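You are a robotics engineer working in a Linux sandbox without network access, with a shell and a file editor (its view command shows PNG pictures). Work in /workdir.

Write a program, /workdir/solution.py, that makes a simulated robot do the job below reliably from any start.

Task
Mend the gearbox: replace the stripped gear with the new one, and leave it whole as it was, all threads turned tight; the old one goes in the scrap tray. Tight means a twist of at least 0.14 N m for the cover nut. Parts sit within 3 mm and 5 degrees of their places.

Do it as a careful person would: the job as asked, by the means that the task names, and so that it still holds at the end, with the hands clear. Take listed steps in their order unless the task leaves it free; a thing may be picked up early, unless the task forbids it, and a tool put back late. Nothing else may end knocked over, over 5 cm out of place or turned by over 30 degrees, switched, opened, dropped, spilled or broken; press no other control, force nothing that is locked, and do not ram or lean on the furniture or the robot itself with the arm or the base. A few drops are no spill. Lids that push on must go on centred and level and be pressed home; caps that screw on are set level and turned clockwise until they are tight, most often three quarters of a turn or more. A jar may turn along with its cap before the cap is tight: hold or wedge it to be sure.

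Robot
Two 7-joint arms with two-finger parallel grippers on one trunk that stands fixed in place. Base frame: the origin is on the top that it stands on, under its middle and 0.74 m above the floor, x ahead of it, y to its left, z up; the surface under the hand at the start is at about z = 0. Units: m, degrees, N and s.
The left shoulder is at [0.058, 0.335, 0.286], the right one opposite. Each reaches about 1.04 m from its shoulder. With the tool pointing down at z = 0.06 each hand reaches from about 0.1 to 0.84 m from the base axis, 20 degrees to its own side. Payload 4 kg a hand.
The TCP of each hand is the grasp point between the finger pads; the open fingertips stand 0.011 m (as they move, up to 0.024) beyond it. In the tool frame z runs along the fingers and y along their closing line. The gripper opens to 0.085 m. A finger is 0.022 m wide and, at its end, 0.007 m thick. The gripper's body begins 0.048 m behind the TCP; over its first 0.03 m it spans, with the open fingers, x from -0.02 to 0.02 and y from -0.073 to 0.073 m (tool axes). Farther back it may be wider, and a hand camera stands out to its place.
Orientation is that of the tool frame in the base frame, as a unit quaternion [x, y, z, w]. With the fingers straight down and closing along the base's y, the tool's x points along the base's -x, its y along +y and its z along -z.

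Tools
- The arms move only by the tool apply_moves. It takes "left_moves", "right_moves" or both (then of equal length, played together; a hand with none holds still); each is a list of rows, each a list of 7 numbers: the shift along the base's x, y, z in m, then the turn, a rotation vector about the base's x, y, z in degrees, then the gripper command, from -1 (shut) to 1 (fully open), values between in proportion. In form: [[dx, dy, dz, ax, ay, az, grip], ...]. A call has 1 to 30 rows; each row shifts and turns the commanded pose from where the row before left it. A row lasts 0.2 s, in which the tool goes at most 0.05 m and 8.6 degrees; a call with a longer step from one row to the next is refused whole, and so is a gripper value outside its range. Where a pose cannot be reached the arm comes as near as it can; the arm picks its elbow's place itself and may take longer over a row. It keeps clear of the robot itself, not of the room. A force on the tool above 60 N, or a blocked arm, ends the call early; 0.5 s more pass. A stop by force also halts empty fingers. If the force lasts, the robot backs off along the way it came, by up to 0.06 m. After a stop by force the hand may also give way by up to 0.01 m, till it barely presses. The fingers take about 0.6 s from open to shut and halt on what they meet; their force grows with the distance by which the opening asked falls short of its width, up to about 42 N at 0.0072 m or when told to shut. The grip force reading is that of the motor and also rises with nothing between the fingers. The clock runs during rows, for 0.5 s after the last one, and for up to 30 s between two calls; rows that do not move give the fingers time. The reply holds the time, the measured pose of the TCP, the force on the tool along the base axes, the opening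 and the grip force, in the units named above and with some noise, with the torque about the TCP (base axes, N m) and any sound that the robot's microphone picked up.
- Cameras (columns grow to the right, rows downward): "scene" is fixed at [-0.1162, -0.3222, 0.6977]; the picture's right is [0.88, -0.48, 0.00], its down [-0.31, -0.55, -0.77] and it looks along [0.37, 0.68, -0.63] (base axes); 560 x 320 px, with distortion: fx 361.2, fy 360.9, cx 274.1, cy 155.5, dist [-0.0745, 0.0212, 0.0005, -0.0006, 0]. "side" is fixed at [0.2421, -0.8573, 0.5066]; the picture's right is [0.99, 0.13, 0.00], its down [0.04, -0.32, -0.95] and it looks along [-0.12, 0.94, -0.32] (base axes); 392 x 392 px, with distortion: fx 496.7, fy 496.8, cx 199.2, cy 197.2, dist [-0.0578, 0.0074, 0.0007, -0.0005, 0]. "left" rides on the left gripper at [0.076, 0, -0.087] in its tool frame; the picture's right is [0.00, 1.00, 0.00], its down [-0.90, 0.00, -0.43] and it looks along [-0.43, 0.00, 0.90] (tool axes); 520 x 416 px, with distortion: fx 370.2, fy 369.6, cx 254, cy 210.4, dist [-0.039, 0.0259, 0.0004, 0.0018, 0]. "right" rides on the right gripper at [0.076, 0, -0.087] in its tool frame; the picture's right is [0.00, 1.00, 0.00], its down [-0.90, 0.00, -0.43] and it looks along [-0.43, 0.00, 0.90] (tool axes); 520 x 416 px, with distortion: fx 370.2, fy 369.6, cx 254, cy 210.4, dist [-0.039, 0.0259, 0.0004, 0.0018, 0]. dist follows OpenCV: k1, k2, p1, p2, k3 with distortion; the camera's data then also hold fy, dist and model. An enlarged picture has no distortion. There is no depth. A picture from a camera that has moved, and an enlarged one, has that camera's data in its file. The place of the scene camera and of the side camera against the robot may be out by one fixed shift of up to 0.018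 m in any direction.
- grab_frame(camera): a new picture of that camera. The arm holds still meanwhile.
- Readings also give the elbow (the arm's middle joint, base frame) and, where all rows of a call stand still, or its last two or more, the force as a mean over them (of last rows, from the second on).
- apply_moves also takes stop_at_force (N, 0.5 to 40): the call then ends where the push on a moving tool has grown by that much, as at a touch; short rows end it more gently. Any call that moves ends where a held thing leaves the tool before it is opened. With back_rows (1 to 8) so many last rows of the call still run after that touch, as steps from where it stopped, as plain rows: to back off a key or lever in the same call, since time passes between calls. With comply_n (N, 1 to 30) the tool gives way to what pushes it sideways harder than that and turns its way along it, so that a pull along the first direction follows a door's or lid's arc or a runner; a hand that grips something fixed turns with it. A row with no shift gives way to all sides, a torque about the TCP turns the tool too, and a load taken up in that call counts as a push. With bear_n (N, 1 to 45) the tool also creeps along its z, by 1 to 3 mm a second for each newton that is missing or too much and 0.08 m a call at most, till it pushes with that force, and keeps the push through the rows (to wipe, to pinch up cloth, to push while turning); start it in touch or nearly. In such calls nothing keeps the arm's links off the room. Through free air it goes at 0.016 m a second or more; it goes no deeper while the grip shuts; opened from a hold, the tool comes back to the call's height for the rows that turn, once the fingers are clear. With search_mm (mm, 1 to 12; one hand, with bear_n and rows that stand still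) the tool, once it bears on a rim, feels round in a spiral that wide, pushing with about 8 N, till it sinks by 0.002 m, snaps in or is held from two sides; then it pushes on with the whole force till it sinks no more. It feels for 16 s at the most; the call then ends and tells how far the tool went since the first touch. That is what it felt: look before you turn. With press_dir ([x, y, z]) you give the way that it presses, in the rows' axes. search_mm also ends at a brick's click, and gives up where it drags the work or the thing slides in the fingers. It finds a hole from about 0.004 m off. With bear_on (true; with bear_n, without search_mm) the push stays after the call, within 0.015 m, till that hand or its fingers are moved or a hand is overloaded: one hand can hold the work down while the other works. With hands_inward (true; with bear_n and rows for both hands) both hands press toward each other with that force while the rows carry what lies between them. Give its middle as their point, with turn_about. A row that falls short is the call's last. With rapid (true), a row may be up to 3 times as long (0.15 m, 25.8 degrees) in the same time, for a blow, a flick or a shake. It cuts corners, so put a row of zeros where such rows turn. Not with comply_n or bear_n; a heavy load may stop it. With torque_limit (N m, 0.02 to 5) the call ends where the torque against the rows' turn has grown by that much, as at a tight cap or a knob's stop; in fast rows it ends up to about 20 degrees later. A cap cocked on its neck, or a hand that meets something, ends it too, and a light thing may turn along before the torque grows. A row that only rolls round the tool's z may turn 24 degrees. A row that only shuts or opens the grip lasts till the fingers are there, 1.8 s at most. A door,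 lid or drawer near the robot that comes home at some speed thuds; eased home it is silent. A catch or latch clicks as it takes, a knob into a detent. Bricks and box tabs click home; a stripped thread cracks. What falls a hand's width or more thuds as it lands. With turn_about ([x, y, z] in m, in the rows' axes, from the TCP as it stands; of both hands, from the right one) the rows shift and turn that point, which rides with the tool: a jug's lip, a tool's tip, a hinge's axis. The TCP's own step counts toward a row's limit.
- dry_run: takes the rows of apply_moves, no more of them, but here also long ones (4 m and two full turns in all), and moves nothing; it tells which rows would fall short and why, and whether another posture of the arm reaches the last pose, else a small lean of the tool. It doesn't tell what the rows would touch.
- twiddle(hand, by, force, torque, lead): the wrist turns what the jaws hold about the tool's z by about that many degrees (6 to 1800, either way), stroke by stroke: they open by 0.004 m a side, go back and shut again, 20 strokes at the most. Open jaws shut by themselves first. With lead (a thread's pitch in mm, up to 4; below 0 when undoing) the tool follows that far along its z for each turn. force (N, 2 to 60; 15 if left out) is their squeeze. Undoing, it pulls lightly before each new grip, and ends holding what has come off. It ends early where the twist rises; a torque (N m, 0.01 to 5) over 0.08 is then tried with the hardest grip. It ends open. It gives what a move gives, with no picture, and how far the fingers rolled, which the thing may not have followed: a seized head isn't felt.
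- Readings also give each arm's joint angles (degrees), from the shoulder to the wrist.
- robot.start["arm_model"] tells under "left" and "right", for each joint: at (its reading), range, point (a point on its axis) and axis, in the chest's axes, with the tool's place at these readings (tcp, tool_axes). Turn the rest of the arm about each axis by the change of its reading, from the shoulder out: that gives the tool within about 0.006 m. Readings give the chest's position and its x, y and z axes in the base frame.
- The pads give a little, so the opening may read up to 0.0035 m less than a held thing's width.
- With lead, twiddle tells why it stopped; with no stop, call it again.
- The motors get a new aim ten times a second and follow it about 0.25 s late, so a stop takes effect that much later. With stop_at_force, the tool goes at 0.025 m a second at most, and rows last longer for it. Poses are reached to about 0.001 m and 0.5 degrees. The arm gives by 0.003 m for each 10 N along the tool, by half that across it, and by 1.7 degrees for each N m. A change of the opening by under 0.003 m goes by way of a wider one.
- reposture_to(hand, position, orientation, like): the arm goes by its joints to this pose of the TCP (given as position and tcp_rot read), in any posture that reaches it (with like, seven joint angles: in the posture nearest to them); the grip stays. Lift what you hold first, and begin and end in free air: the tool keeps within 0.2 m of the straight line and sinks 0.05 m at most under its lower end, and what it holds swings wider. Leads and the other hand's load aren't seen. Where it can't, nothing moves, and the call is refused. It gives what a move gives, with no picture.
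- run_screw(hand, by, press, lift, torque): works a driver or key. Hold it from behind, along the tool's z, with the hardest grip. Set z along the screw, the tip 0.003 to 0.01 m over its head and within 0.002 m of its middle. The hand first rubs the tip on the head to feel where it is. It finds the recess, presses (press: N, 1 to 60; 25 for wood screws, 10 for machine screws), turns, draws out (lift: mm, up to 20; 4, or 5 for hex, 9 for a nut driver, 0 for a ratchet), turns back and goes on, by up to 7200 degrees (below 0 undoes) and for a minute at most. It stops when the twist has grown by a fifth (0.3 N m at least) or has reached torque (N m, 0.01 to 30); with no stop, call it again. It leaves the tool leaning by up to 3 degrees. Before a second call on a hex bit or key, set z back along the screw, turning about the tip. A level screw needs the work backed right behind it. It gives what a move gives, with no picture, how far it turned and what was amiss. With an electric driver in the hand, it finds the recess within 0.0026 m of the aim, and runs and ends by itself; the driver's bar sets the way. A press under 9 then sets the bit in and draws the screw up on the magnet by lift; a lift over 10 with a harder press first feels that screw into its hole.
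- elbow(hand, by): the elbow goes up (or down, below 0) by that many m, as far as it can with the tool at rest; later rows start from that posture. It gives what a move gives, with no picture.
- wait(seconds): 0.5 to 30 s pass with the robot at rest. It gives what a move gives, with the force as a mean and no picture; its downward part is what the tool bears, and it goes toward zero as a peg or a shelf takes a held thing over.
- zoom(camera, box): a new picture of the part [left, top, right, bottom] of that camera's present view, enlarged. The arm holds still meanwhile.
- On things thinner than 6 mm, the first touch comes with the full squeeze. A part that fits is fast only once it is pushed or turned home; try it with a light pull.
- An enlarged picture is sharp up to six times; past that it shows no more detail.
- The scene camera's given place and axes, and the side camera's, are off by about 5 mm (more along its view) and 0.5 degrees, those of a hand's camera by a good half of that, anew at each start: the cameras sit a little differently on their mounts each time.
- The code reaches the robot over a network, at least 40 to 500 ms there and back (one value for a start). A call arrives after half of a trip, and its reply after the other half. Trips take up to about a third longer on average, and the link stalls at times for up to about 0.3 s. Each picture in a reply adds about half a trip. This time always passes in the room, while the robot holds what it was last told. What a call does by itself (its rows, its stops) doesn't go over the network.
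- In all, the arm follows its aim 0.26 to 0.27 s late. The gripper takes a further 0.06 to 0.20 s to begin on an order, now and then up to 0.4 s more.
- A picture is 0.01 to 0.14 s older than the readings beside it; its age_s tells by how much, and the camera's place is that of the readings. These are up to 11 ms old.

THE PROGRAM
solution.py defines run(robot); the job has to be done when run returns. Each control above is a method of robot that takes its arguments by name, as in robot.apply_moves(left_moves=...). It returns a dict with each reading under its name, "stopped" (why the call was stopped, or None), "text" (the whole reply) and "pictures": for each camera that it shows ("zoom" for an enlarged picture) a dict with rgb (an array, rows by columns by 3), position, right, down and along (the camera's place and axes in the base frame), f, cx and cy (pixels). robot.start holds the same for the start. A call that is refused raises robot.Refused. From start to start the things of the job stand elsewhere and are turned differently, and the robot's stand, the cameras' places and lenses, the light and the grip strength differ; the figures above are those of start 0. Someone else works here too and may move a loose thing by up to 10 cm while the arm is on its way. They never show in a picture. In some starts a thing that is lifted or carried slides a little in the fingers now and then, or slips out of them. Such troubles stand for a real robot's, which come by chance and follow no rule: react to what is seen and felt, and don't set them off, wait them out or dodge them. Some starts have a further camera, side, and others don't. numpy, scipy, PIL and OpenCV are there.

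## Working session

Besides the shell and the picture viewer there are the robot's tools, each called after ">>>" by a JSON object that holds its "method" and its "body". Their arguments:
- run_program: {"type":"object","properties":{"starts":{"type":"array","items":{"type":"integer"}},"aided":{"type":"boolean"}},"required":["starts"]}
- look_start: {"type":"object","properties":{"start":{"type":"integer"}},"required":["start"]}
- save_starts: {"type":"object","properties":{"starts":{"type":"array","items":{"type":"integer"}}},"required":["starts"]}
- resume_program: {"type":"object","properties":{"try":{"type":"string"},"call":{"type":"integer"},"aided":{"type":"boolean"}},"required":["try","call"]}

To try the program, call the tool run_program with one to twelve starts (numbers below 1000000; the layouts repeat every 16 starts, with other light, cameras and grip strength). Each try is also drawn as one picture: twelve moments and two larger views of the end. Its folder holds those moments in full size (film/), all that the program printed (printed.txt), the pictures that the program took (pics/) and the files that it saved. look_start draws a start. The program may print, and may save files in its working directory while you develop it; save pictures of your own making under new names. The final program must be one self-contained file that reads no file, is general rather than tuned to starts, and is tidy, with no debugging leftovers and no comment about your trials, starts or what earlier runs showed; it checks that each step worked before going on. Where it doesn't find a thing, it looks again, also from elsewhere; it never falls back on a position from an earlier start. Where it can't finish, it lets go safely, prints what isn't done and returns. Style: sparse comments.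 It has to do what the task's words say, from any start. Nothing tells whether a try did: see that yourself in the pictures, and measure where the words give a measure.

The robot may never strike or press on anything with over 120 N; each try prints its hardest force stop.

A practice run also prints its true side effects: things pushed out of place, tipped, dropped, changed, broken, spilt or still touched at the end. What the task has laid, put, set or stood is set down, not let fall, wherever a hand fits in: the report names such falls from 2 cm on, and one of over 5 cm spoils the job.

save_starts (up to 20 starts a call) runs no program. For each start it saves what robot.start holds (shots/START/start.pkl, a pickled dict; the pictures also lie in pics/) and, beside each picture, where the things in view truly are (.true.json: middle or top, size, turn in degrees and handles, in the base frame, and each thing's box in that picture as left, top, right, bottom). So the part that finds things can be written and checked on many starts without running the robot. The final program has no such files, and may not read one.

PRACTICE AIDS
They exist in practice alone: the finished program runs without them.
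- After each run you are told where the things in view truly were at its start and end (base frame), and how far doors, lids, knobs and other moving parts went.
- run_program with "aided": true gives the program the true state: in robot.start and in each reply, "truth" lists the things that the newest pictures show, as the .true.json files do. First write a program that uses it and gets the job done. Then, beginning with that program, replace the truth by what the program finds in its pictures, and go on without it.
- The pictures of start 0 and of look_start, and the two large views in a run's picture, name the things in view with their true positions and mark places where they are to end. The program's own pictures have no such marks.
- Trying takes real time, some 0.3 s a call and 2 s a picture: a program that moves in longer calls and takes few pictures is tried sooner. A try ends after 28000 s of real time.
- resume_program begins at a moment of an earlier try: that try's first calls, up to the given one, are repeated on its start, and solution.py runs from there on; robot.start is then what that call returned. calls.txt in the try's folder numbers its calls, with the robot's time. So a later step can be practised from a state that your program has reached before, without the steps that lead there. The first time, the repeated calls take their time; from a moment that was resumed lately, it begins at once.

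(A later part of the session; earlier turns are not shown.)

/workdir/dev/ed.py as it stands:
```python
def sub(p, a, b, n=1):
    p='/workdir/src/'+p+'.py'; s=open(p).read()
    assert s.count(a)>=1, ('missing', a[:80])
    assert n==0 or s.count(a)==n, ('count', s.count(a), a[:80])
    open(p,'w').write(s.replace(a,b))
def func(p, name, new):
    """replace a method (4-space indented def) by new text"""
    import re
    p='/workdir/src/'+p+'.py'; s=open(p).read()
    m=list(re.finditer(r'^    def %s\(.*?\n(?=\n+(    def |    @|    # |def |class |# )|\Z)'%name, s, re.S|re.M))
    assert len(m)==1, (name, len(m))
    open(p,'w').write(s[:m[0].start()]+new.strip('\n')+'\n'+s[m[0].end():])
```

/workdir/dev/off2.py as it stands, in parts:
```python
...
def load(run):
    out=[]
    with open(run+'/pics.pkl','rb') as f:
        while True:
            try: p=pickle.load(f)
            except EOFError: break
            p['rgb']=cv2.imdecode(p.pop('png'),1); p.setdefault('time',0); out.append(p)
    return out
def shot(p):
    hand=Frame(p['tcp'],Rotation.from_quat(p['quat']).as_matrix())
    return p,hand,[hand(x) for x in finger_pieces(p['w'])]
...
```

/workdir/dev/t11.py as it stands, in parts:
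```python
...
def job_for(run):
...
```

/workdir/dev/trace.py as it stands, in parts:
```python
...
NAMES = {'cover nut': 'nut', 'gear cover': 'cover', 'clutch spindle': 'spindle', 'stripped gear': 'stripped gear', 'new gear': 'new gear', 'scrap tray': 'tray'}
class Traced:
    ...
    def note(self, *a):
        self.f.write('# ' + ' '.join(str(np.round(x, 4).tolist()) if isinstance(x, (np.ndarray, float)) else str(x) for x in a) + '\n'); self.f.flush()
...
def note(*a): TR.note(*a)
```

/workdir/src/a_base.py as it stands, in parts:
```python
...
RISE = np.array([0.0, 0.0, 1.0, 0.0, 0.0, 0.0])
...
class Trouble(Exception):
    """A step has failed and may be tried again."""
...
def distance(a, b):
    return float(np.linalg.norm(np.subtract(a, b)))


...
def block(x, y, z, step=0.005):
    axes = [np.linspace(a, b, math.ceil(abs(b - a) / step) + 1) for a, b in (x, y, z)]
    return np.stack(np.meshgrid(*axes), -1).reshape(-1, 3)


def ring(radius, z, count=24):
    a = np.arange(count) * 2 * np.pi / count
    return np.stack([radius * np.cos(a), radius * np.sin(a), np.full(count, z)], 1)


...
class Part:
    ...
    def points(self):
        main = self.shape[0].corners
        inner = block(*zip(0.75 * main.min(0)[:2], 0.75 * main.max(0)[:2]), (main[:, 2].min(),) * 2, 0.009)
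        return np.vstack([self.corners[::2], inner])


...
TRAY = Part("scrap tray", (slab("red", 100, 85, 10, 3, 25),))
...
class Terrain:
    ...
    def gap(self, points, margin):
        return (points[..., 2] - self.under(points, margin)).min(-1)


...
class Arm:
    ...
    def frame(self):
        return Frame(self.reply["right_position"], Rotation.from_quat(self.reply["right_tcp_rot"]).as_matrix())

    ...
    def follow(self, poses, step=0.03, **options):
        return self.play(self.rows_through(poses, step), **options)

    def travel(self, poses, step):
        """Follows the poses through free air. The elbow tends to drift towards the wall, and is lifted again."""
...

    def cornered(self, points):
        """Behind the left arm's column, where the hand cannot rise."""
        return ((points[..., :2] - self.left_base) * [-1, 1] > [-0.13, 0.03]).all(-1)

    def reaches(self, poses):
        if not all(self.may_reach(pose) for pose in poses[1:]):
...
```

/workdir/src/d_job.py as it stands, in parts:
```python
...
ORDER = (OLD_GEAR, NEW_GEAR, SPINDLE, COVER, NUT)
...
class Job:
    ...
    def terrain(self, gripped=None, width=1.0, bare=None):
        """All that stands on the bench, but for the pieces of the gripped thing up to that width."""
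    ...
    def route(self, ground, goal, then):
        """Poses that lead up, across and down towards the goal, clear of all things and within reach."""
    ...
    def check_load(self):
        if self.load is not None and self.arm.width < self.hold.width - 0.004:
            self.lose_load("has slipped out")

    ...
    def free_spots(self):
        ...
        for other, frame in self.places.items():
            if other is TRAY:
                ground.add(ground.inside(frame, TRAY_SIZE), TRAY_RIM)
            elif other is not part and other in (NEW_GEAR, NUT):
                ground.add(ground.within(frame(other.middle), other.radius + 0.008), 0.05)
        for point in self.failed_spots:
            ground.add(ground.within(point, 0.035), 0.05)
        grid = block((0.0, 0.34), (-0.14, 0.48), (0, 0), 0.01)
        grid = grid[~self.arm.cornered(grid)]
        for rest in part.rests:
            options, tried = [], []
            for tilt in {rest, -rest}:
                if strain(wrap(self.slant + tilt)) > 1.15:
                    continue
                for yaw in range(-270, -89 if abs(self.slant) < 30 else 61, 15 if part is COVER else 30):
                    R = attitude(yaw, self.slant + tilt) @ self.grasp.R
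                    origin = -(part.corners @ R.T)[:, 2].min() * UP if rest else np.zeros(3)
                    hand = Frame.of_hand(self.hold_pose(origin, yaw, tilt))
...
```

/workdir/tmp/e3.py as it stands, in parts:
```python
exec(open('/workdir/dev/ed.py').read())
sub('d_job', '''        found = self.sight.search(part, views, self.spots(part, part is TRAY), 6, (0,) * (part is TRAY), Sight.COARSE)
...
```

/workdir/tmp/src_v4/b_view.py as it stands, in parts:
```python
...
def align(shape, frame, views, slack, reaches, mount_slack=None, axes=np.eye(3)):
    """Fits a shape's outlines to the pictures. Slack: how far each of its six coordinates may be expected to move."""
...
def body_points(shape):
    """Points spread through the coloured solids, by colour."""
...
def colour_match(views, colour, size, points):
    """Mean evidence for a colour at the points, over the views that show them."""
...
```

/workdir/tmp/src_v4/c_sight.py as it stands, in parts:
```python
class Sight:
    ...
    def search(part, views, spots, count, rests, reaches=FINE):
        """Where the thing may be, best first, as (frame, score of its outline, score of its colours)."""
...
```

```bash
cd /workdir; sed -n '/== pick new gear/,$p' runs/051_start94/log.txt | head -300 | cut -c1-290 | awk '{ if ($0 ~ /dry no/) { c++; if (c%25==1) print } else print }' | head -42; echo; sed -n '/== pick new gear/,$p' runs/050_start78/log.txt | head -120 | cut -c1-250 | awk '{ if ($0 ~ /dry no/) { c++; if (c%25==1) print } else print }' | head -24
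```

```text
# == pick new gear
232 rep t386.9 [123.6 7.5 88.2] y-284.5 l21.6 F[-1.0, 0.3, 0.9] M[0.01, 0.06, -0.01] w22.5 g0  E[3, -6, 61] 
233 dry ok
234 app9 t392.5 [61.9 235.7 85.6] y-285.0 l-12.3 F[-0.8, 0.1, 0.3] M[0.0, 0.0, 0.02] w22.5 g0  E[-3, -6, 59] forme[125, -192, 20] y-90 t0 
235 elb t393.4 [62.0 235.1 85.4] y-285.0 l-12.3 F[-0.1, 0.2, -0.5] M[0.02, -0.02, 0.0] w22.5 g0 by=0.3 E[-3, -6, 59] right hand out of reach, approached as far as the arm can: row 1
236 pic look new gear
# look new gear 0.61 err [-0.1, -0.2, 0.0] t0/0
237 app1 t394.6 [63.1 234.2 82.2] y-285.1 l-12.8 F[0.0, 0.2, -0.1] M[0.0, 0.04, -0.02] w22.5 g0  E[-3, -6, 59] 
238 app1 t395.5 [63.5 235.3 83.3] y-285.0 l-12.8 F[-1.0, 0.8, 0.3] M[-0.02, 0.0, 0.03] w22.5 g0  E[-3, -6, 59] 
239 app7 t397.5 [65.8 241.5 54.7] y-285.1 l-12.8 F[-0.2, -0.3, 0.1] M[0.02, 0.01, 0.0] w22.5 g0 stop=4 E[-2, -4, 58] 
240 app1 t398.4 [65.7 241.4 54.8] y-285.1 l-12.8 F[-0.1, 0.1, -0.4] M[0.03, 0.0, 0.0] w22.5 g0  E[-2, -4, 58] 
241 app1 t399.4 [64.1 241.1 53.2] y-285.1 l-12.4 F[-0.7, 0.0, 0.0] M[0.05, 0.0, -0.01] w22.5 g0  E[-3, -4, 58] 
242 app1 t400.2 [65.7 241.2 55.0] y-285.1 l-12.5 F[0.1, 0.1, -1.0] M[0.0, 0.0, 0.01] w22.5 g0  E[-2, -4, 58] 
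243 app1 t401.2 [65.0 242.1 55.2] y-285.1 l-12.5 F[0.1, 0.3, 0.3] M[0.02, 0.01, 0.01] w22.5 g0  E[-2, -4, 58] 
244 app1 t402.5 [65.0 242.0 54.9] y-285.1 l-12.5 F[-0.3, 0.9, -0.3] M[-0.03, 0.01, 0.02] w12.1 g34  E[-2, -4, 58] new g[66, 245, 24] y-143 t1 
245 pic held new gear
# held new gear 0.62 err [-0.3, -0.6, -0.0] t0/1 change [0.4, 0.0, 0.0]
246 app2 t403.8 [64.7 241.6 59.2] y-285.1 l-12.5 F[0.2, -0.4, 0.4] M[0.0, -0.02, 0.0] w12.1 g34 stop=10 E[-2, -4, 58] new g[66, 245, 28] y-143 t0 
247 app2 t405.3 [64.9 241.4 64.1] y-285.1 l-12.5 F[0.0, 0.0, -0.2] M[-0.04, 0.04, 0.03] w12.1 g34 stop=5 E[-2, -4, 58] new g[66, 244, 33] y-143 t0 
# == seat new gear
248 dry no 8: right hand would fall short: row 1, 2 (row 1: the arm would meet the other arm; short by 0.014 m and 0.0 degrees; another posture of the arm reaches the last pose)
260 rep t410.3 [64.8 241.4 64.2] y-285.1 l-12.5 F[0.4, 0.2, 0.1] M[0.0, -0.02, 0.04] w12.1 g34  E[-2, -4, 58] 
274 dry no 8: right hand would fall short: row 1, 2 (row 1: the arm would meet the other arm; short by 0.013 m and 0.0 degrees; another posture of the arm reaches the last pose)
299 dry no 22: right hand would fall short: row 1, 2 (row 1: the arm would meet the other arm; short by 0.013 m and 0.0 degrees; another posture of the arm reaches the last pose)
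324 dry no 22: right hand would fall short: row 1, 2 (row 1: the arm would meet the other arm; short by 0.011 m and 0.0 degrees; another posture of the arm reaches the last pose)
349 dry no 26: right hand would fall short: row 1 (row 1: the arm would meet the other arm; short by 0.037 m and 0.0 degrees; another posture of the arm reaches the last pose)
# == set down new gear
374 dry no 15: right hand would fall short: row 1, 2, 3 (row 1: the arm would meet the other arm; short by 0.009 m and 0.0 degrees; another posture of the arm reaches the last pose)
399 dry no 12: right hand would fall short: row 1, 2, 3, 4, 5, 6, 7, 8 (row 1: the arm would meet the other arm; short by 0.009 m and 0.0 degrees; another posture of the arm reaches the last pose)
424 dry no 29: right hand would fall short: row 1, 2, 7, 8, 9, 10, 11, 12, 13, 14, 15, 16, 17, 18, 19, 29 (row 1: the arm would meet the other arm; short by 0.009 m and 0.0 degrees; another posture of the arm reaches the last pose)
449 dry no 24: right hand would fall short: row 1, 2, 7, 8, 9, 10, 11, 12 (row 1: the arm would meet the other arm; short by 0.009 m and 0.0 degrees; another posture of the arm reaches the last pose)
474 dry no 22: right hand would fall short: row 1, 2, 17, 18, 19, 20, 21, 22 (row 1: the arm would meet the other arm; short by 0.01 m and 0.0 degrees; another posture of the arm reaches the last pose)
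499 dry no 22: right hand would fall short: row 1, 2, 3, 4, 5, 6, 7, 8 (row 1: the arm would meet the other arm; short by 0.009 m and 0.0 degrees; another posture of the arm reaches the last pose)
524 dry no 27: right hand would fall short: row 1, 2 (row 1: the arm would meet the other arm; short by 0.011 m and 0.0 degrees; another posture of the arm reaches the last pose)

# == pick new gear
197 rep t360.6 [121.5 0.7 90.1] y-225.0 l0.1 F[0.4, 0.4, 1.1] M[0.03, -0.04, 0.01] w21.4 g0  E[6, -15, 67] 
198 dry ok
199 app11 t366.6 [72.6 240.6 82.4] y-225.0 l-12.4 F[0.2, -0.1, 0.0] M[-0.03, -0.01, -0.02] w21.4 g0  E[7, -4, 59] forme[125, -192, 20] y-90 t0 
200 pic look new gear
# look new gear 0.60 err [-0.6, 0.2, -0.0] t0/0
201 app1 t368.2 [72.7 237.8 82.8] y-225.0 l-12.5 F[0.1, -0.2, 0.1] M[0.0, 0.0, -0.02] w21.4 g0  E[8, -4, 59] 
202 app6 t370.2 [67.6 241.6 53.2] y-225.0 l-12.5 F[-0.2, -0.3, 0.0] M[0.02, -0.01, -0.02] w21.4 g0 stop=4 E[8, -3, 58] 
203 app1 t371.2 [68.0 242.5 54.4] y-225.0 l-12.5 F[0.2, 1.1, 1.0] M[-0.01, 0.03, 0.01] w21.4 g0  E[8, -3, 58] 
204 app1 t372.6 [67.9 242.6 54.6] y-224.5 l-12.5 F[0.2, -0.1, 0.1] M[-0.06, 0.03, -0.01] w12.1 g22  E[8, -2, 58] 
205 pic held new gear
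# held new gear 0.57 err [-0.7, 0.1, 0.0] t0/0 change [-0.0, 0.0, 0.0]
206 app2 t374.2 [68.2 242.6 58.1] y-224.5 l-12.5 F[-0.4, 0.1, 0.7] M[-0.01, 0.02, 0.02] w12.1 g22 stop=10 E[7, -3, 58] new g[66, 245, 28] y-143 t0 
207 app2 t375.6 [67.9 242.6 63.8] y-224.5 l-12.5 F[-0.1, 0.5, -0.2] M[0.0, 0.01, 0.01] w12.1 g22 stop=5 E[8, -3, 58] new g[66, 245, 33] y-143 t0 
# == seat new gear
208 dry no 8: right hand would fall short: row 1, 2 (row 1: the arm would meet the other arm; short by 0.009 m and 0.0 degrees; another posture of the arm reaches the last pose)
220 rep t383.6 [67.9 242.6 63.6] y-224.5 l-12.5 F[0.0, -0.4, 0.0] M[-0.01, -0.03, 0.0] w12.1 g22  E[8, -3, 58] 
234 dry no 16: right hand would fall short: row 1, 2 (row 1: the arm would meet the other arm; short by 0.007 m and 0.0 degrees; another posture of the arm reaches the last pose)
259 dry no 29: right hand would fall short: row 1, 2, 5, 6, 7, 8, 9, 10, 11, 12, 13, 14, 15, 16, 17, 18, 19, 20, 21, 22, 23, 24 (row 1: the arm would meet the other arm; short by 0.007 m and 0.0 degrees; another posture of the arm reaches the last po
# == set down new gear
281 dry ok
282 app12 t408.7 [134.9 97.6 110.0] y-210.5 l-12.8 F[-0.3, 0.4, 0.0] M[0.02, -0.01, 0.0] w12.1 g22  E[13, -13, 65] forme[37, -192, 20] y-92 t0 new g[132, 99, 80] y-129 t0 
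283 app2 t410.0 [131.9 97.8 104.9] y-209.6 l-12.4 F[-0.2, 0.1, -0.8] M[-0.03, -0.02, 0.02] w12.1 g22 stop=4 E[13, -13, 65] new g[129, 100, 75] y-128 t0 
284 pic held new gear
```

```bash
cd /workdir; cat > tmp/e1.py <<'EOF'
exec(open('/workdir/dev/ed.py').read())
sub('a_base','''
    def cornered(self, points):
        """Behind the left arm's column, where the hand cannot rise."""
        return ((points[..., :2] - self.left_base) * [-1, 1] > [-0.13, 0.03]).all(-1)
''','')
sub('d_job','''        grid = grid[~self.arm.cornered(grid)]
''','''        grid = grid[(grid[:, 0] > self.arm.left_base[0] + 0.13) | (grid[:, 1] < self.arm.left_base[1])]
''')
func('d_job','go','''
    def sidestep(self, ground):
        """Close to the left arm the hand may have no room to rise; it then feels its way out sideways."""
        arm, here, body = self.arm, self.arm.pose, self.arm.frame(self.body())
        rise, apart = max(0.02, 0.17 - here[2]) * RISE, distance(here[:2], arm.left_base)
        if apart > 0.2 or arm.reaches([here, here + rise]):
            return False
        for shift in np.vstack([ring(radius, up, 12) for radius in (0.03, 0.06, 0.1) for up in (0.005, 0.025)]):
            there = here + np.r_[shift, 0, 0, 0]
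            if (distance(there[:2], arm.left_base) > apart + 0.015
                    and ground.gap(body + np.linspace(0, shift, 12)[1:, None], 0.004).min() > 0.002
                    and arm.reaches([there, there + rise])):
                note('== sidestep', shift)
                return arm.shift(shift, 0.005, stop_at_force=5)
        return False

    def go(self, goal, then=(), ground=None):
        """Goes to the pose if it and those that follow can be reached."""
        arm, goal, ground = self.arm, np.array(goal, float), ground or self.terrain()
        poses = self.route(ground, goal, then)
        if poses is None and self.sidestep(ground):
            poses = self.route(ground, goal, then)
        if poses is None:
            return False
        arrived = arm.travel(poses, 0.03 if self.load is None else 0.02)
        if arrived and poses[-1][2] > goal[2] + 0.001:
            arrived = arm.follow([goal], 0.005, stop_at_force=4)
        self.check_load()
        if arm.stopped:
            raise Trouble("the hand was stopped on its way")
        return arrived and distance(arm.frame.p, goal[:3]) < 0.015
''')
EOF
python3 tmp/e1.py; grep "^#" runs/051_start83/log.txt | cut -c1-130 | sed -n '/DROP/,$p' | grep -v "velocity\|watch" | head -50; grep -o "nut\[[^]]*\] y[-0-9]* t[0-9]*" runs/051_start83/log.txt | uniq | sed -n '22,60p' | tr '\n' ';'
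```

```text
# DROP nut share 0.38 [0.1298, 0.2021, 0.1084, -92.4313, -0.3275, 0.1551]
# TROUBLE the nut has slipped out
# == find nut
# lying 0.63 err [0.6, 0.4, -0.3] t90/90
# inspect nut 0.80 err [0.0, 0.3, -0.3] t90/90
# == pick nut
# look nut 0.26 err [78.9, -56.5, -0.3] t90/90
# TROUBLE the nut is not where it was
# == find nut
# lying 0.00 None
# lying 0.68 err [0.3, 0.1, -0.3] t90/90
# inspect nut 0.78 err [0.1, 0.4, -0.3] t90/90
# == pick nut
# TROUBLE the nut is out of reach
# == find nut
# lying 0.66 err [-1.0, -0.4, -0.3] t90/90
# inspect nut 0.78 err [0.2, 0.3, -0.3] t90/90
# == pick nut
# TROUBLE the nut is out of reach
# == find nut
# lying 0.67 err [-1.2, 0.1, -0.3] t90/90
# inspect nut 0.75 err [-0.0, -0.2, -0.3] t90/90
# == pick nut
# TROUBLE the nut is out of reach
# == find nut
# lying 0.66 err [-0.9, -0.1, -0.3] t90/90
# inspect nut 0.76 err [0.0, 0.5, -0.3] t90/90
# == pick nut
# TROUBLE the nut is out of reach
# == find nut
# lying 0.67 err [-0.5, -0.3, -0.3] t90/90
# inspect nut 0.77 err [0.0, 0.4, -0.3] t90/90
# == pick nut
# TROUBLE the nut is out of reach
# == find nut
# lying 0.68 err [-0.5, -0.4, -0.3] t90/90
# inspect nut 0.74 err [-0.3, -0.2, 1.2] t94/90
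# == pick nut
# look nut 0.84 err [-0.1, -0.3, 1.2] t94/90
# TROUBLE no hold on the nut
# == pick nut
# look nut 0.85 err [0.0, -0.3, 1.2] t94/90
# TROUBLE no hold on the nut
# == pick nut
# look nut 0.85 err [-0.1, -0.5, 1.2] t94/90
# held nut 0.71 err [-0.1, -0.3, 1.3] t93/90 change [0.1, 0.0, 0.0]
# == set down nut
# held nut 0.76 err [-0.3, 0.6, -2.8] t89/86 change [-0.2, 0.0, 4.9]
# short -3.143
# look nut 0.81 err [-1.1, 0.6, -3.4] t90/90
nut[160, 227, 73] y9 t0;nut[160, 228, 73] y8 t0;nut[160, 227, 73] y8 t0;nut[160, 227, 74] y-159 t0;nut[160, 228, 74] y-159 t0;nut[160, 227, 74] y-159 t0;nut[160, 227, 74] y-160 t0;nut[160, 228, 74] y33 t0;nut[160, 228, 74] y32 t0;nut[160, 227, 75] y-136 t0;nut[160, 227, 75] y-135 t0;nut[160, 227, 75] y-136 t0;nut[160, 228, 75] y-136 t0;nut[160, 228, 75] y57 t0;nut[160, 227, 80] y56 t0;nut[159, 227, 88] y56 t0;nut[130, 200, 86] y57 t0;nut[112, 202, 10] y89 t90;nut[43, 259, 10] y96 t90;nut[43, 259, 10] y95 t90;nut[42, 259, 16] y95 t90;nut[43, 259, 21] y95 t90;nut[104, 139, 63] y88 t86;nut[103, 140, 59] y88 t86;nut[103, 140, 17] y89 t88;nut[103, 140, 16] y89 t88;nut[103, 141, 10] y89 t88;nut[103, 143, 10] y90 t90;nut[103, 143, 15] y90 t90;nut[103, 143, 20] y90 t90;nut[150, -101, 68] y133 t0;nut[150, -101, 68] y133 t1;nut[149, -100, 66] y133 t0;nut[151, -99, 19] y133 t1;nut[150, -100, 18] y133 t1;nut[149, -100, 17] y133 t1;nut[151, -100, 19] y133 t1;nut[150, -99, 14] y133 t1;nut[150, -98, 7] y133 t0;
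```

```bash
cd /workdir; grep "^#" runs/051_start79/log.txt | cut -c1-130 | sed -n '/== seat cover/,$p' | grep -v "velocity\|watch" | head -36;  sed -n '/== seat cover/,$p' runs/051_start79/log.txt | grep -o "cover\[[^]]*\] y[-0-9]* t[0-9]*\|spind\[[^]]*\] y[-0-9]* t[0-9]*" | uniq | head -30 | tr '\n' ';'; python3 dev/pv.py 4 330 '051_start79' "inspect cover" | tail -1; python3 - <<'EOF'
import cv2
im=cv2.imread('/workdir/tmp/a.png'); cv2.imwrite('/workdir/tmp/a.png', im[:264*3])
EOF
```

```text
# == seat cover
# TROUBLE the cover has slipped out
# == find cover
# lying 0.16 err [-13.7, 37.9, -74.0] t0/56
# lying 0.11 err [-260.1, -28.2, -74.0] t0/56
# lying 0.00 None
# guesses [('0.32 0.60', 'err [-13.6, 2.8, 6.3] t89/56'), ('0.30 0.59', 'err [-14.2, 2.6, 6.6] t88/56'), ('0.28 0.60', 'err [-14.2
# inspect cover 0.33 err [-7.4, -2.9, -32.0] t1/56
# lying 0.15 err [-32.0, 47.4, -74.0] t0/56
# lying 0.19 err [-11.3, -41.3, -74.0] t0/56
# lying 0.19 err [-14.0, 50.7, -74.0] t0/56
# lying 0.00 None
# guesses [('0.30 0.63', 'err [-1.4, -0.3, -2.4] t44/56'), ('0.29 0.64', 'err [90.6, -151.7, -45.3] t86/56'), ('0.29 0.62', 'err [
# inspect cover 0.43 err [96.0, -137.8, -39.0] t84/56
# lying 0.18 err [-278.5, -29.7, -74.0] t0/56
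# lying 0.17 err [-73.3, -6.9, -74.0] t0/56
# lying 0.14 err [-7.2, 49.4, -74.0] t0/56
# lying 0.20 err [-290.2, -80.4, -74.0] t0/56
# guesses [('0.33 0.62', 'err [0.0, -0.3, -0.6] t54/56'), ('0.25 0.52', 'err [92.9, -172.2, -49.7] t70/56'), ('0.19 0.62', 'err [4
# lying 0.19 err [-23.6, 43.4, -74.0] t0/56
# lying 0.19 err [-10.9, -41.5, -74.0] t0/56
# lying 0.19 err [-14.0, 50.3, -74.0] t0/56
# lying 0.26 err [120.8, -230.8, -74.0] t0/56
# guesses [('0.29 0.60', 'err [88.5, -150.9, -48.0] t86/56'), ('0.29 0.58', 'err [87.9, -156.4, -48.1] t86/56'), ('0.22 0.63', 'er
# inspect cover 0.36 err [90.7, -163.5, -46.1] t78/56
# == pick cover
# TROUBLE the cover had to be drawn into the open
# == find cover
# lying 0.14 err [-55.1, 84.1, -74.0] t0/56
# lying 0.26 err [155.2, -258.3, -74.0] t0/56
# lying 0.20 err [124.2, -202.1, -74.0] t0/56
# guesses [('0.44 0.64', 'err [90.4, -161.7, -51.5] t96/56'), ('0.44 0.64', 'err [90.5, -160.9, -51.4] t96/56'), ('0.44 0.64', 'er
# inspect cover 0.37 err [91.1, -162.1, -46.5] t77/56
# lying 0.16 err [95.9, -177.6, -74.0] t0/56
# lying 0.19 err [-22.3, -41.4, -74.0] t0/56
# lying 0.19 err [-13.7, 52.4, -74.0] t0/56
spind[159, 173, 57] y174 t1;cover[171, 192, 80] y-89 t63;spind[157, 172, 57] y173 t7;cover[169, 191, 78] y-91 t58;spind[156, 172, 57] y173 t8;cover[168, 191, 78] y-91 t56;120
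```

View /workdir/tmp/a.png

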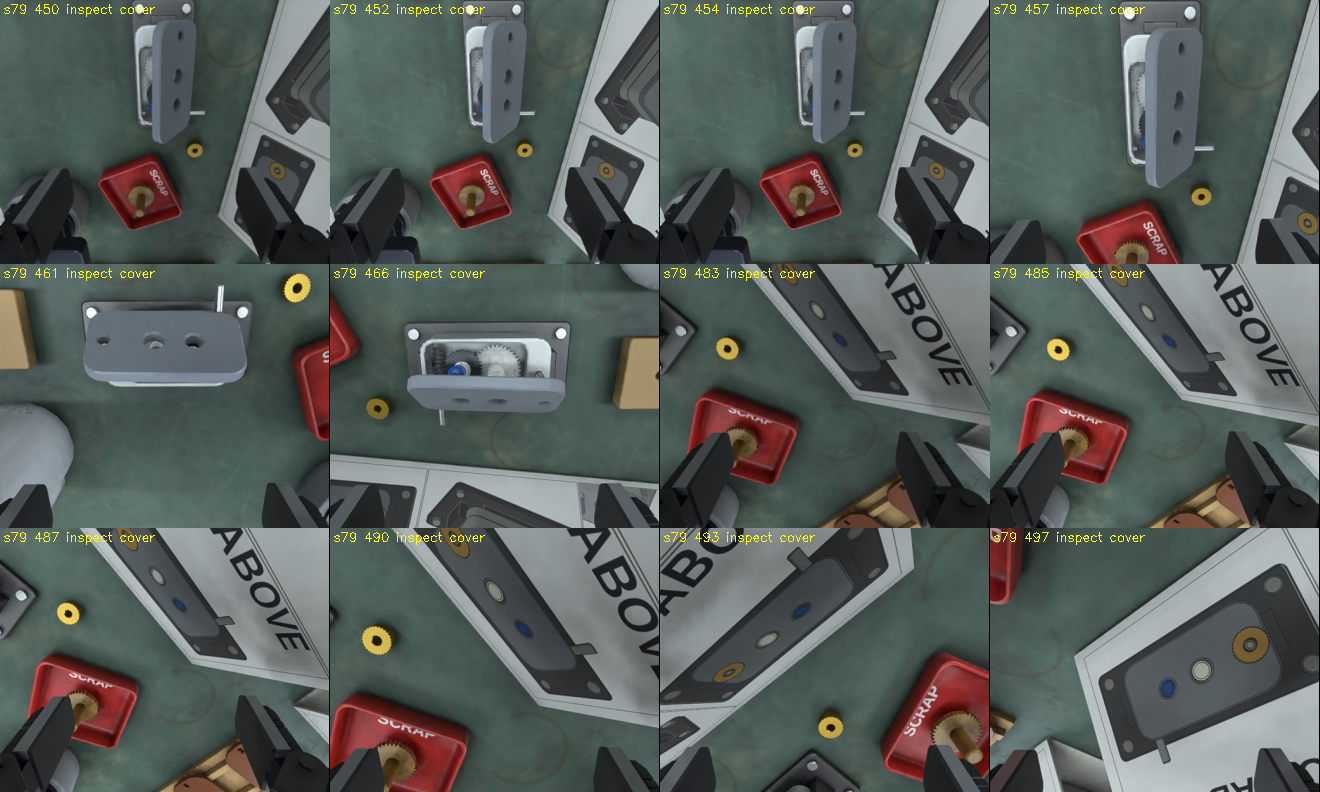

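```bash
cd /workdir; cat > dev/t27.py <<'EOF'
import glob,re,numpy as np
for f in sorted(glob.glob('runs/0[2345]*_start*/log.txt')):
    L=open(f).read().split('\n'); step=''
    for i,line in enumerate(L):
        if line.startswith('# =='): step=line[5:]
        m=re.match(r'# TROUBLE the (cover|spindle|nut|new gear|stripped gear) has slipped',line)
        if not m or any('DROP' in x for x in L[i-3:i]): continue
        key={'cover':'cover','spindle':'spind','nut':'nut','new gear':'new g','stripped gear':'strip'}[m.group(1)]
        last=None; pics=0
        for j,x in enumerate(L):
            if j>i and ' pic ' in x:
                pics+=1
                if pics>3: break
            k=re.search(key+r'\[(-?\d+), (-?\d+), (-?\d+)\] y(-?\d+) t(\d+)',x)
            if k: last=[int(v) for v in k.groups()]
        print(f[5:-8], m.group(1), '|', step, last, 'OK' if 'mended' in open(f[:-7]+'printed.txt').read() else 'FAIL')
EOF
python3 dev/t27.py
```

```text
031_start5 nut | set down nut [160, 277, 70, -98, 0] OK
032_start20 cover | set down cover [221, -37, 4, -35, 0] OK
032_start20 cover | pick cover [221, -36, 4, -34, 0] OK
032_start24 spindle | put in cover [1, 239, 31, -94, 0] OK
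032_start25 cover | seat cover [-2, 159, 4, -91, 0] OK
035_start30 spindle | set down spindle [210, 226, 11, 115, 104] FAIL
035_start31 cover | seat cover [213, -6, 17, -111, 30] FAIL
035_start41 cover | set down cover [227, -24, 4, -80, 0] FAIL
040_start46 cover | set down cover [229, 151, 4, -82, 0] FAIL
046_start68 cover | set down cover [226, 33, 4, -96, 0] OK
046_start73 cover | set down cover [192, 91, 11, -69, 8] OK
047_start78 nut | set down nut [113, 127, 10, 122, 90] FAIL
047_start84 nut | set down nut [199, 86, 10, 70, 90] OK
047_start86 nut | seat nut [187, 66, 7, -7, 180] FAIL
051_start79 cover | seat cover [168, 191, 78, -91, 56] FAIL
```

```bash
cd /workdir; f=runs/051_start83/log.txt; awk '/== pick nut/{c++} c==2' $f | head -120 | cut -c1-250 | awk '{ if ($0 ~ /dry no/) { c++; if (c%14==1) print } else print }' | head -14; echo ....; awk '/== pick nut/{c++} c==7' $f | cut -c1-200 | grep -v "dry no" | head -12; echo ...; grep -B9 -A3 "does not come down" $f | grep -v "dry\| pic " | cut -c1-210 | head -24
```

```text
# == pick nut
185 app1 t310.8 [92.7 210.5 87.7] y-44.8 l25.1 F[0.0, 0.3, 0.3] M[0.0, 0.0, 0.01] w0.0 g23  E[19, -9, 60] 
186 dry no 25: right hand would fall short: row 5, 6, 7, 8, 9, 10, 11, 12, 13, 14, 15, 16, 17, 18, 19, 20, 21, 22, 23, 24, 25 (row 5: the arm would meet the other arm; short by 0.002 m and 5.0 degrees; another posture of the arm reaches the last pose
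200 dry no 27: right hand would fall short: row 23, 24, 25, 26 (row 23: the arm would meet the robot's body; short by 0.009 m and 0.0 degrees; another posture of the arm reaches the last pose)
214 dry no 28: right hand would fall short: row 22, 23, 24, 25, 26, 27, 28 (row 22: the arm would meet the robot's body; short by 0.007 m and 8.0 degrees; another posture of the arm reaches the last pose)
228 dry no 30: right hand would fall short: row 6, 7, 8, 9, 10, 11, 12, 13, 14, 15, 16, 17, 18, 19, 20, 21, 22, 23 (row 6: the arm would meet the other arm; short by 0.001 m and 3.0 degrees; another posture of the arm reaches the last pose)
242 dry no 24: right hand would fall short: row 20, 21, 22, 23 (row 20: the arm would meet the robot's body; short by 0.02 m and 0.0 degrees; another posture of the arm reaches the last pose)
256 dry no 25: right hand would fall short: row 21, 22, 23, 24 (row 21: the arm would meet the robot's body; short by 0.013 m and 14.0 degrees; another posture of the arm reaches the last pose)
# TROUBLE the nut is out of reach
258 app8 t323.1 [92.7 210.2 123.3] y-44.8 l25.1 F[-0.8, -0.2, -0.6] M[-0.02, -0.02, -0.01] w0.0 g23 stop=10 E[17, -10, 62] 
259 rep t324.8 [93.0 210.5 123.2] y-44.8 l25.1 F[-0.7, 0.7, -0.3] M[-0.05, -0.01, 0.0] w0.0 g23  E[18, -11, 62] 
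260 dry ok
261 app6 t327.1 [189.7 121.0 140.3] y-44.8 l0.1 F[0.5, 0.5, -1.0] M[0.02, 0.02, 0.01] w0.0 g23  E[12, -12, 64] forme[37, -192, 20] y-92 t0 
# == find nut
....
# == pick nut
788 app1 t635.0 [-7.0 209.7 87.7] y-135.3 l25.0 F[-0.6, -0.1, 0.6] M[0.02, 0.01, 0.01] w28.2 g0  E[6, -4, 59] 
789 dry ok
790 app8 t637.4 [19.3 245.9 84.8] y-174.1 l35.2 F[1.0, 0.3, -0.1] M[0.0, 0.0, -0.03] w28.2 g0  E[2, 0, 54] forme[37, -192, 20] y-92 t0 
791 app7 t639.4 [19.7 243.1 54.7] y-174.0 l34.7 F[-0.6, -0.3, -0.2] M[-0.01, -0.02, 0.0] w28.2 g0 stop=4 E[2, 2, 52] forme[125, -192, 20] y-90 t0 
792 pic look nut
# look nut 0.84 err [-0.1, -0.3, 1.2] t94/90
793 app1 t640.4 [19.2 244.7 54.9] y-174.4 l35.3 F[0.8, 1.1, -0.6] M[0.0, -0.02, 0.0] w28.2 g0  E[2, 1, 52] forme[37, -192, 20] y-92 t0 
794 app7 t642.4 [34.7 251.8 35.6] y-175.2 l34.7 F[-0.6, -0.3, 0.8] M[0.03, 0.01, -0.03] w28.2 g0 stop=4 E[2, 2, 51] right hand out of reach, approached as far as the arm can: row 7 (row 7: the arm wou
795 app3 t643.6 [19.5 244.7 54.1] y-174.6 l35.1 F[0.4, 0.5, -0.3] M[-0.02, -0.03, 0.0] w28.2 g0  E[2, 2, 52] 
# TROUBLE no hold on the nut
796 app1 t644.6 [18.9 243.9 54.2] y-174.4 l35.1 F[-0.7, 0.3, 0.0] M[0.01, -0.03, 0.01] w36.4 g0  E[2, 2, 52] forme[125, -192, 20] y-90 t0 
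...
1097 app4 t1031.2 [209.2 102.7 84.4] y-89.7 l-3.3 F[0.7, -0.4, 0.0] M[0.0, 0.02, -0.04] w20.0 g32  E[7, -6, 61] nut[209, 97, 58] y14 t5 
1098 app2 t1032.2 [210.1 102.3 78.6] y-90.1 l-3.3 F[0.3, 0.5, 0.0] M[-0.02, -0.01, -0.01] w20.0 g32 stop=4 E[7, -6, 61] nut[210, 97, 52] y14 t5 
# held nut 0.61 err [0.1, 3.1, 4.7] t0/5 change [-0.1, -0.0, 0.0]
1100 app10 t1035.5 [210.2 103.0 33.8] y-90.1 l-3.3 F[0.5, 0.0, 0.5] M[-0.02, 0.0, 0.02] w20.0 g32 stop=4 E[8, -4, 58] nut[210, 97, 8] y14 t4 stopped in row 10 (right hand): the force on the tool changed by as m
# short 4.9264
1101 app3 t1036.7 [210.3 103.0 64.4] y-90.1 l-3.6 F[-0.7, 1.0, -0.1] M[-0.01, 0.03, 0.01] w20.0 g32  E[8, -5, 60] nut[210, 97, 38] y14 t3 
# held nut 0.63 err [0.4, 3.5, 4.5] t0/3 change [-0.1, 0.2, 0.0]
# TROUBLE the nut does not come down to the bench
1103 app8 t1039.2 [210.4 101.5 98.9] y-90.1 l-3.6 F[-0.2, 1.2, -0.3] M[-0.02, 0.0, 0.02] w20.0 g32 stop=10 E[7, -7, 62] nut[210, 96, 73] y14 t3 
# held nut 0.64 err [0.5, 2.8, 4.0] t1/3 change [-0.1, 0.0, 0.0]
--
1106 app11 t1044.3 [230.0 263.4 84.3] y-119.9 l-4.5 F[-0.3, -0.5, -0.3] M[0.0, -0.02, -0.01] w20.0 g32  E[9, 3, 50] nut[227, 258, 58] y-16 t3 
1107 app2 t1045.3 [230.9 262.2 79.0] y-119.8 l-4.4 F[0.1, 0.0, -0.1] M[0.02, 0.01, 0.0] w20.0 g32 stop=4 E[9, 3, 50] nut[228, 257, 53] y-16 t3 
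# held nut 0.82 err [1.4, 2.2, 4.2] t1/3 change [-0.2, 0.0, 0.0]
1109 app10 t1048.6 [233.1 263.7 33.3] y-119.9 l-5.4 F[0.0, 1.3, 0.3] M[-0.04, 0.02, 0.0] w20.0 g32 stop=4 E[9, 5, 47] nut[230, 258, 7] y-16 t1 stopped in row 10 (right hand): the force on the tool changed by as
# short 4.5596
1110 app3 t1049.8 [233.7 263.3 63.5] y-119.9 l-5.4 F[0.3, 0.9, -0.5] M[0.01, 0.0, 0.0] w20.0 g31  E[9, 4, 49] nut[230, 258, 37] y-16 t1 
# held nut 0.83 err [1.8, 1.7, 3.0] t1/1 change [-0.2, -0.1, 1.7]
# TROUBLE the nut does not come down to the bench
1112 app8 t1052.3 [232.7 264.0 99.5] y-120.0 l-5.4 F[-0.3, -0.4, -1.0] M[0.03, 0.01, 0.01] w20.0 g32 stop=10 E[10, 3, 50] nut[230, 258, 73] y-16 t1 
# held nut 0.83 err [0.7, 2.2, 3.0] t2/1 change [-0.2, 0.1, 0.0]
```

```bash
cd /workdir; cat > dev/t28.py <<'EOF'
exec(open('/workdir/dev/t11.py').read().split("if __name__")[0])
import re
P={p.name:p for p in (*ORDER,TRAY)}
def colour_score(part,frame,views):
    size=round(float(np.ptp(part.corners,axis=0).max())/2,3)
    return float(np.mean([colour_match(views,c,size,frame(pts)).mean() for c,pts in body_points(part.shape)]))
for run in sys.argv[1:]:
    run='runs/'+run; job,tr=job_for(run); pics=load(run)
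    first=[]
    for p in pics:
        if p['tag']!='tour': break
        first.append(p)
    fv=job.sight.views([shot(p) for p in first]); byn={p['n']:p for p in pics}; ns=[]; seen=[]
    for line in open(run+'/log.txt'):
        m=re.match(r'(\d+) pic inspect',line)
        if m: ns.append(int(m.group(1)))
        m=re.match(r'# inspect (.*) (0\.\d+) err (\[.*\]) t(\d+)/(\d+)',line)
        if m:
            part=P[m.group(1)]; err=np.array(eval(m.group(3)))/1000; use=ns[-3:]; ns=[]
            if not use or float(m.group(2))<0.33: continue
            c=np.array(byn[use[-1]]['truth'][NAMES.get(part.name,part.name)]['centre'])+err
            if any(q is part and distance(c,d)<0.01 for q,d in seen): continue
            seen.append((part,c))
            views=job.sight.views([shot(byn[n]) for n in use])
            spots=block(*zip(c-0.015,c+0.015),0.004)
            f=job.sight.search(part,views,spots,2,())
            if not f: continue
            f=f[0][0]
            o=align(part.shape,f,fv,[0.002]*3+[0.02]*3,(0.003,0.002))[1]
            print(run[5:],part.name,'PHANTOM' if np.linalg.norm(err)>0.05 else 'real',m.group(2),c.round(3),'now %.2f first %.2f outline %.2f'%(colour_score(part,f,views),colour_score(part,f,fv),o),flush=True)
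EOF
timeout 560 python3 dev/t28.py 051_start79 050_start86 051_start88 051_start93 051_start94 051_start95 051_start85 051_start76 050_start82 050_start92 050_start69 047_start84 047_start86
```

```text
051_start79 spindle real 0.80 [0.124 0.035 0.016] now 0.48 first -0.00 outline 0.06
051_start79 spindle real 0.73 [0.23  0.224 0.012] now 0.49 first -0.03 outline 0.04
051_start79 spindle real 0.71 [0.06  0.123 0.012] now 0.50 first 0.06 outline 0.06
051_start79 spindle real 0.70 [0.065 0.184 0.012] now 0.50 first -0.04 outline 0.03
051_start79 cover real 0.33 [0.161 0.188 0.046] now 0.56 first 0.48 outline 0.15
051_start79 cover PHANTOM 0.43 [0.264 0.053 0.039] now 0.51 first 0.39 outline 0.19
051_start79 cover PHANTOM 0.36 [0.259 0.027 0.032] now 0.55 first 0.49 outline 0.28
051_start79 cover real 0.38 [0.165 0.191 0.077] now 0.56 first 0.37 outline 0.18
051_start79 cover real 0.35 [0.154 0.192 0.073] now 0.58 first 0.27 outline 0.21
051_start79 cover real 0.33 [0.147 0.212 0.064] now 0.55 first 0.34 outline 0.16
050_start86 nut PHANTOM 0.57 [0.328 0.115 0.054] now 0.14 first 0.04 outline 0.36
050_start86 nut PHANTOM 0.49 [0.317 0.115 0.068] now 0.13 first 0.04 outline 0.37
051_start88 spindle real 0.72 [0.142 0.083 0.023] now 0.46 first 0.01 outline 0.17
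051_start93 new gear real 0.62 [0.272 0.184 0.022] now 0.54 first 0.11 outline 0.10
051_start93 new gear real 0.65 [ 0.262 -0.077  0.021] now 0.62 first -0.02 outline 0.04
051_start94 stripped gear real 0.73 [0.132 0.106 0.021] now 0.55 first -0.00 outline 0.06
051_start95 stripped gear real 0.72 [0.145 0.031 0.021] now 0.60 first 0.01 outline 0.13
051_start85 nut real 0.86 [0.15  0.109 0.007] now 0.54 first 0.00 outline 0.03
051_start76 cover real 0.73 [0.061 0.219 0.004] now 0.59 first -0.07 outline 0.03
050_start82 nut real 0.83 [0.159 0.155 0.068] now 0.46 first 0.00 outline 0.07
050_start82 new gear real 0.73 [0.268 0.104 0.021] now 0.50 first 0.13 outline 0.05
050_start92 stripped gear real 0.72 [0.164 0.111 0.02 ] now 0.65 first -0.01 outline 0.08
050_start92 stripped gear real 0.77 [ 0.164 -0.089  0.014] now 0.68 first -0.03 outline 0.05
050_start92 stripped gear real 0.75 [0.092 0.03  0.014] now 0.66 first -0.00 outline 0.03
050_start92 stripped gear real 0.73 [ 0.207 -0.052  0.021] now 0.56 first -0.00 outline 0.05
050_start69 new gear real 0.48 [0.229 0.102 0.024] now 0.63 first 0.64 outline 0.26
050_start69 spindle real 0.62 [0.159 0.076 0.03 ] now 0.36 first -0.00 outline 0.02
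047_start84 nut real 0.73 [0.199 0.085 0.01 ] now 0.32 first 0.00 outline 0.04
047_start84 nut real 0.78 [0.222 0.044 0.01 ] now 0.50 first 0.00 outline 0.02
047_start84 spindle real 0.57 [ 0.183 -0.033  0.03 ] now 0.34 first 0.05 outline 0.04
047_start84 new gear real 0.68 [-0.047  0.145  0.014] now 0.50 first -0.06 outline 0.05
047_start84 new gear real 0.60 [ 0.267 -0.124  0.021] now 0.56 first 0.21 outline 0.06
047_start86 nut real 0.73 [0.148 0.089 0.01 ] now 0.52 first 0.00 outline 0.03
047_start86 nut real 0.79 [0.093 0.133 0.01 ] now 0.49 first 0.00 outline 0.04
047_start86 new gear real 0.60 [0.238 0.46  0.021] now 0.59 first -0.01 outline 0.04
047_start86 scrap tray real 0.77 [0.209 0.003 0.012] now 0.49 first 0.48 outline 0.54
047_start86 stripped gear real 0.62 [0.209 0.002 0.028] now 0.65 first -0.01 outline 0.08
047_start86 nut real 0.80 [0.187 0.066 0.007] now 0.50 first 0.00 outline 0.11
047_start86 nut real 0.84 [0.09  0.04  0.007] now 0.57 first 0.00 outline 0.02
```

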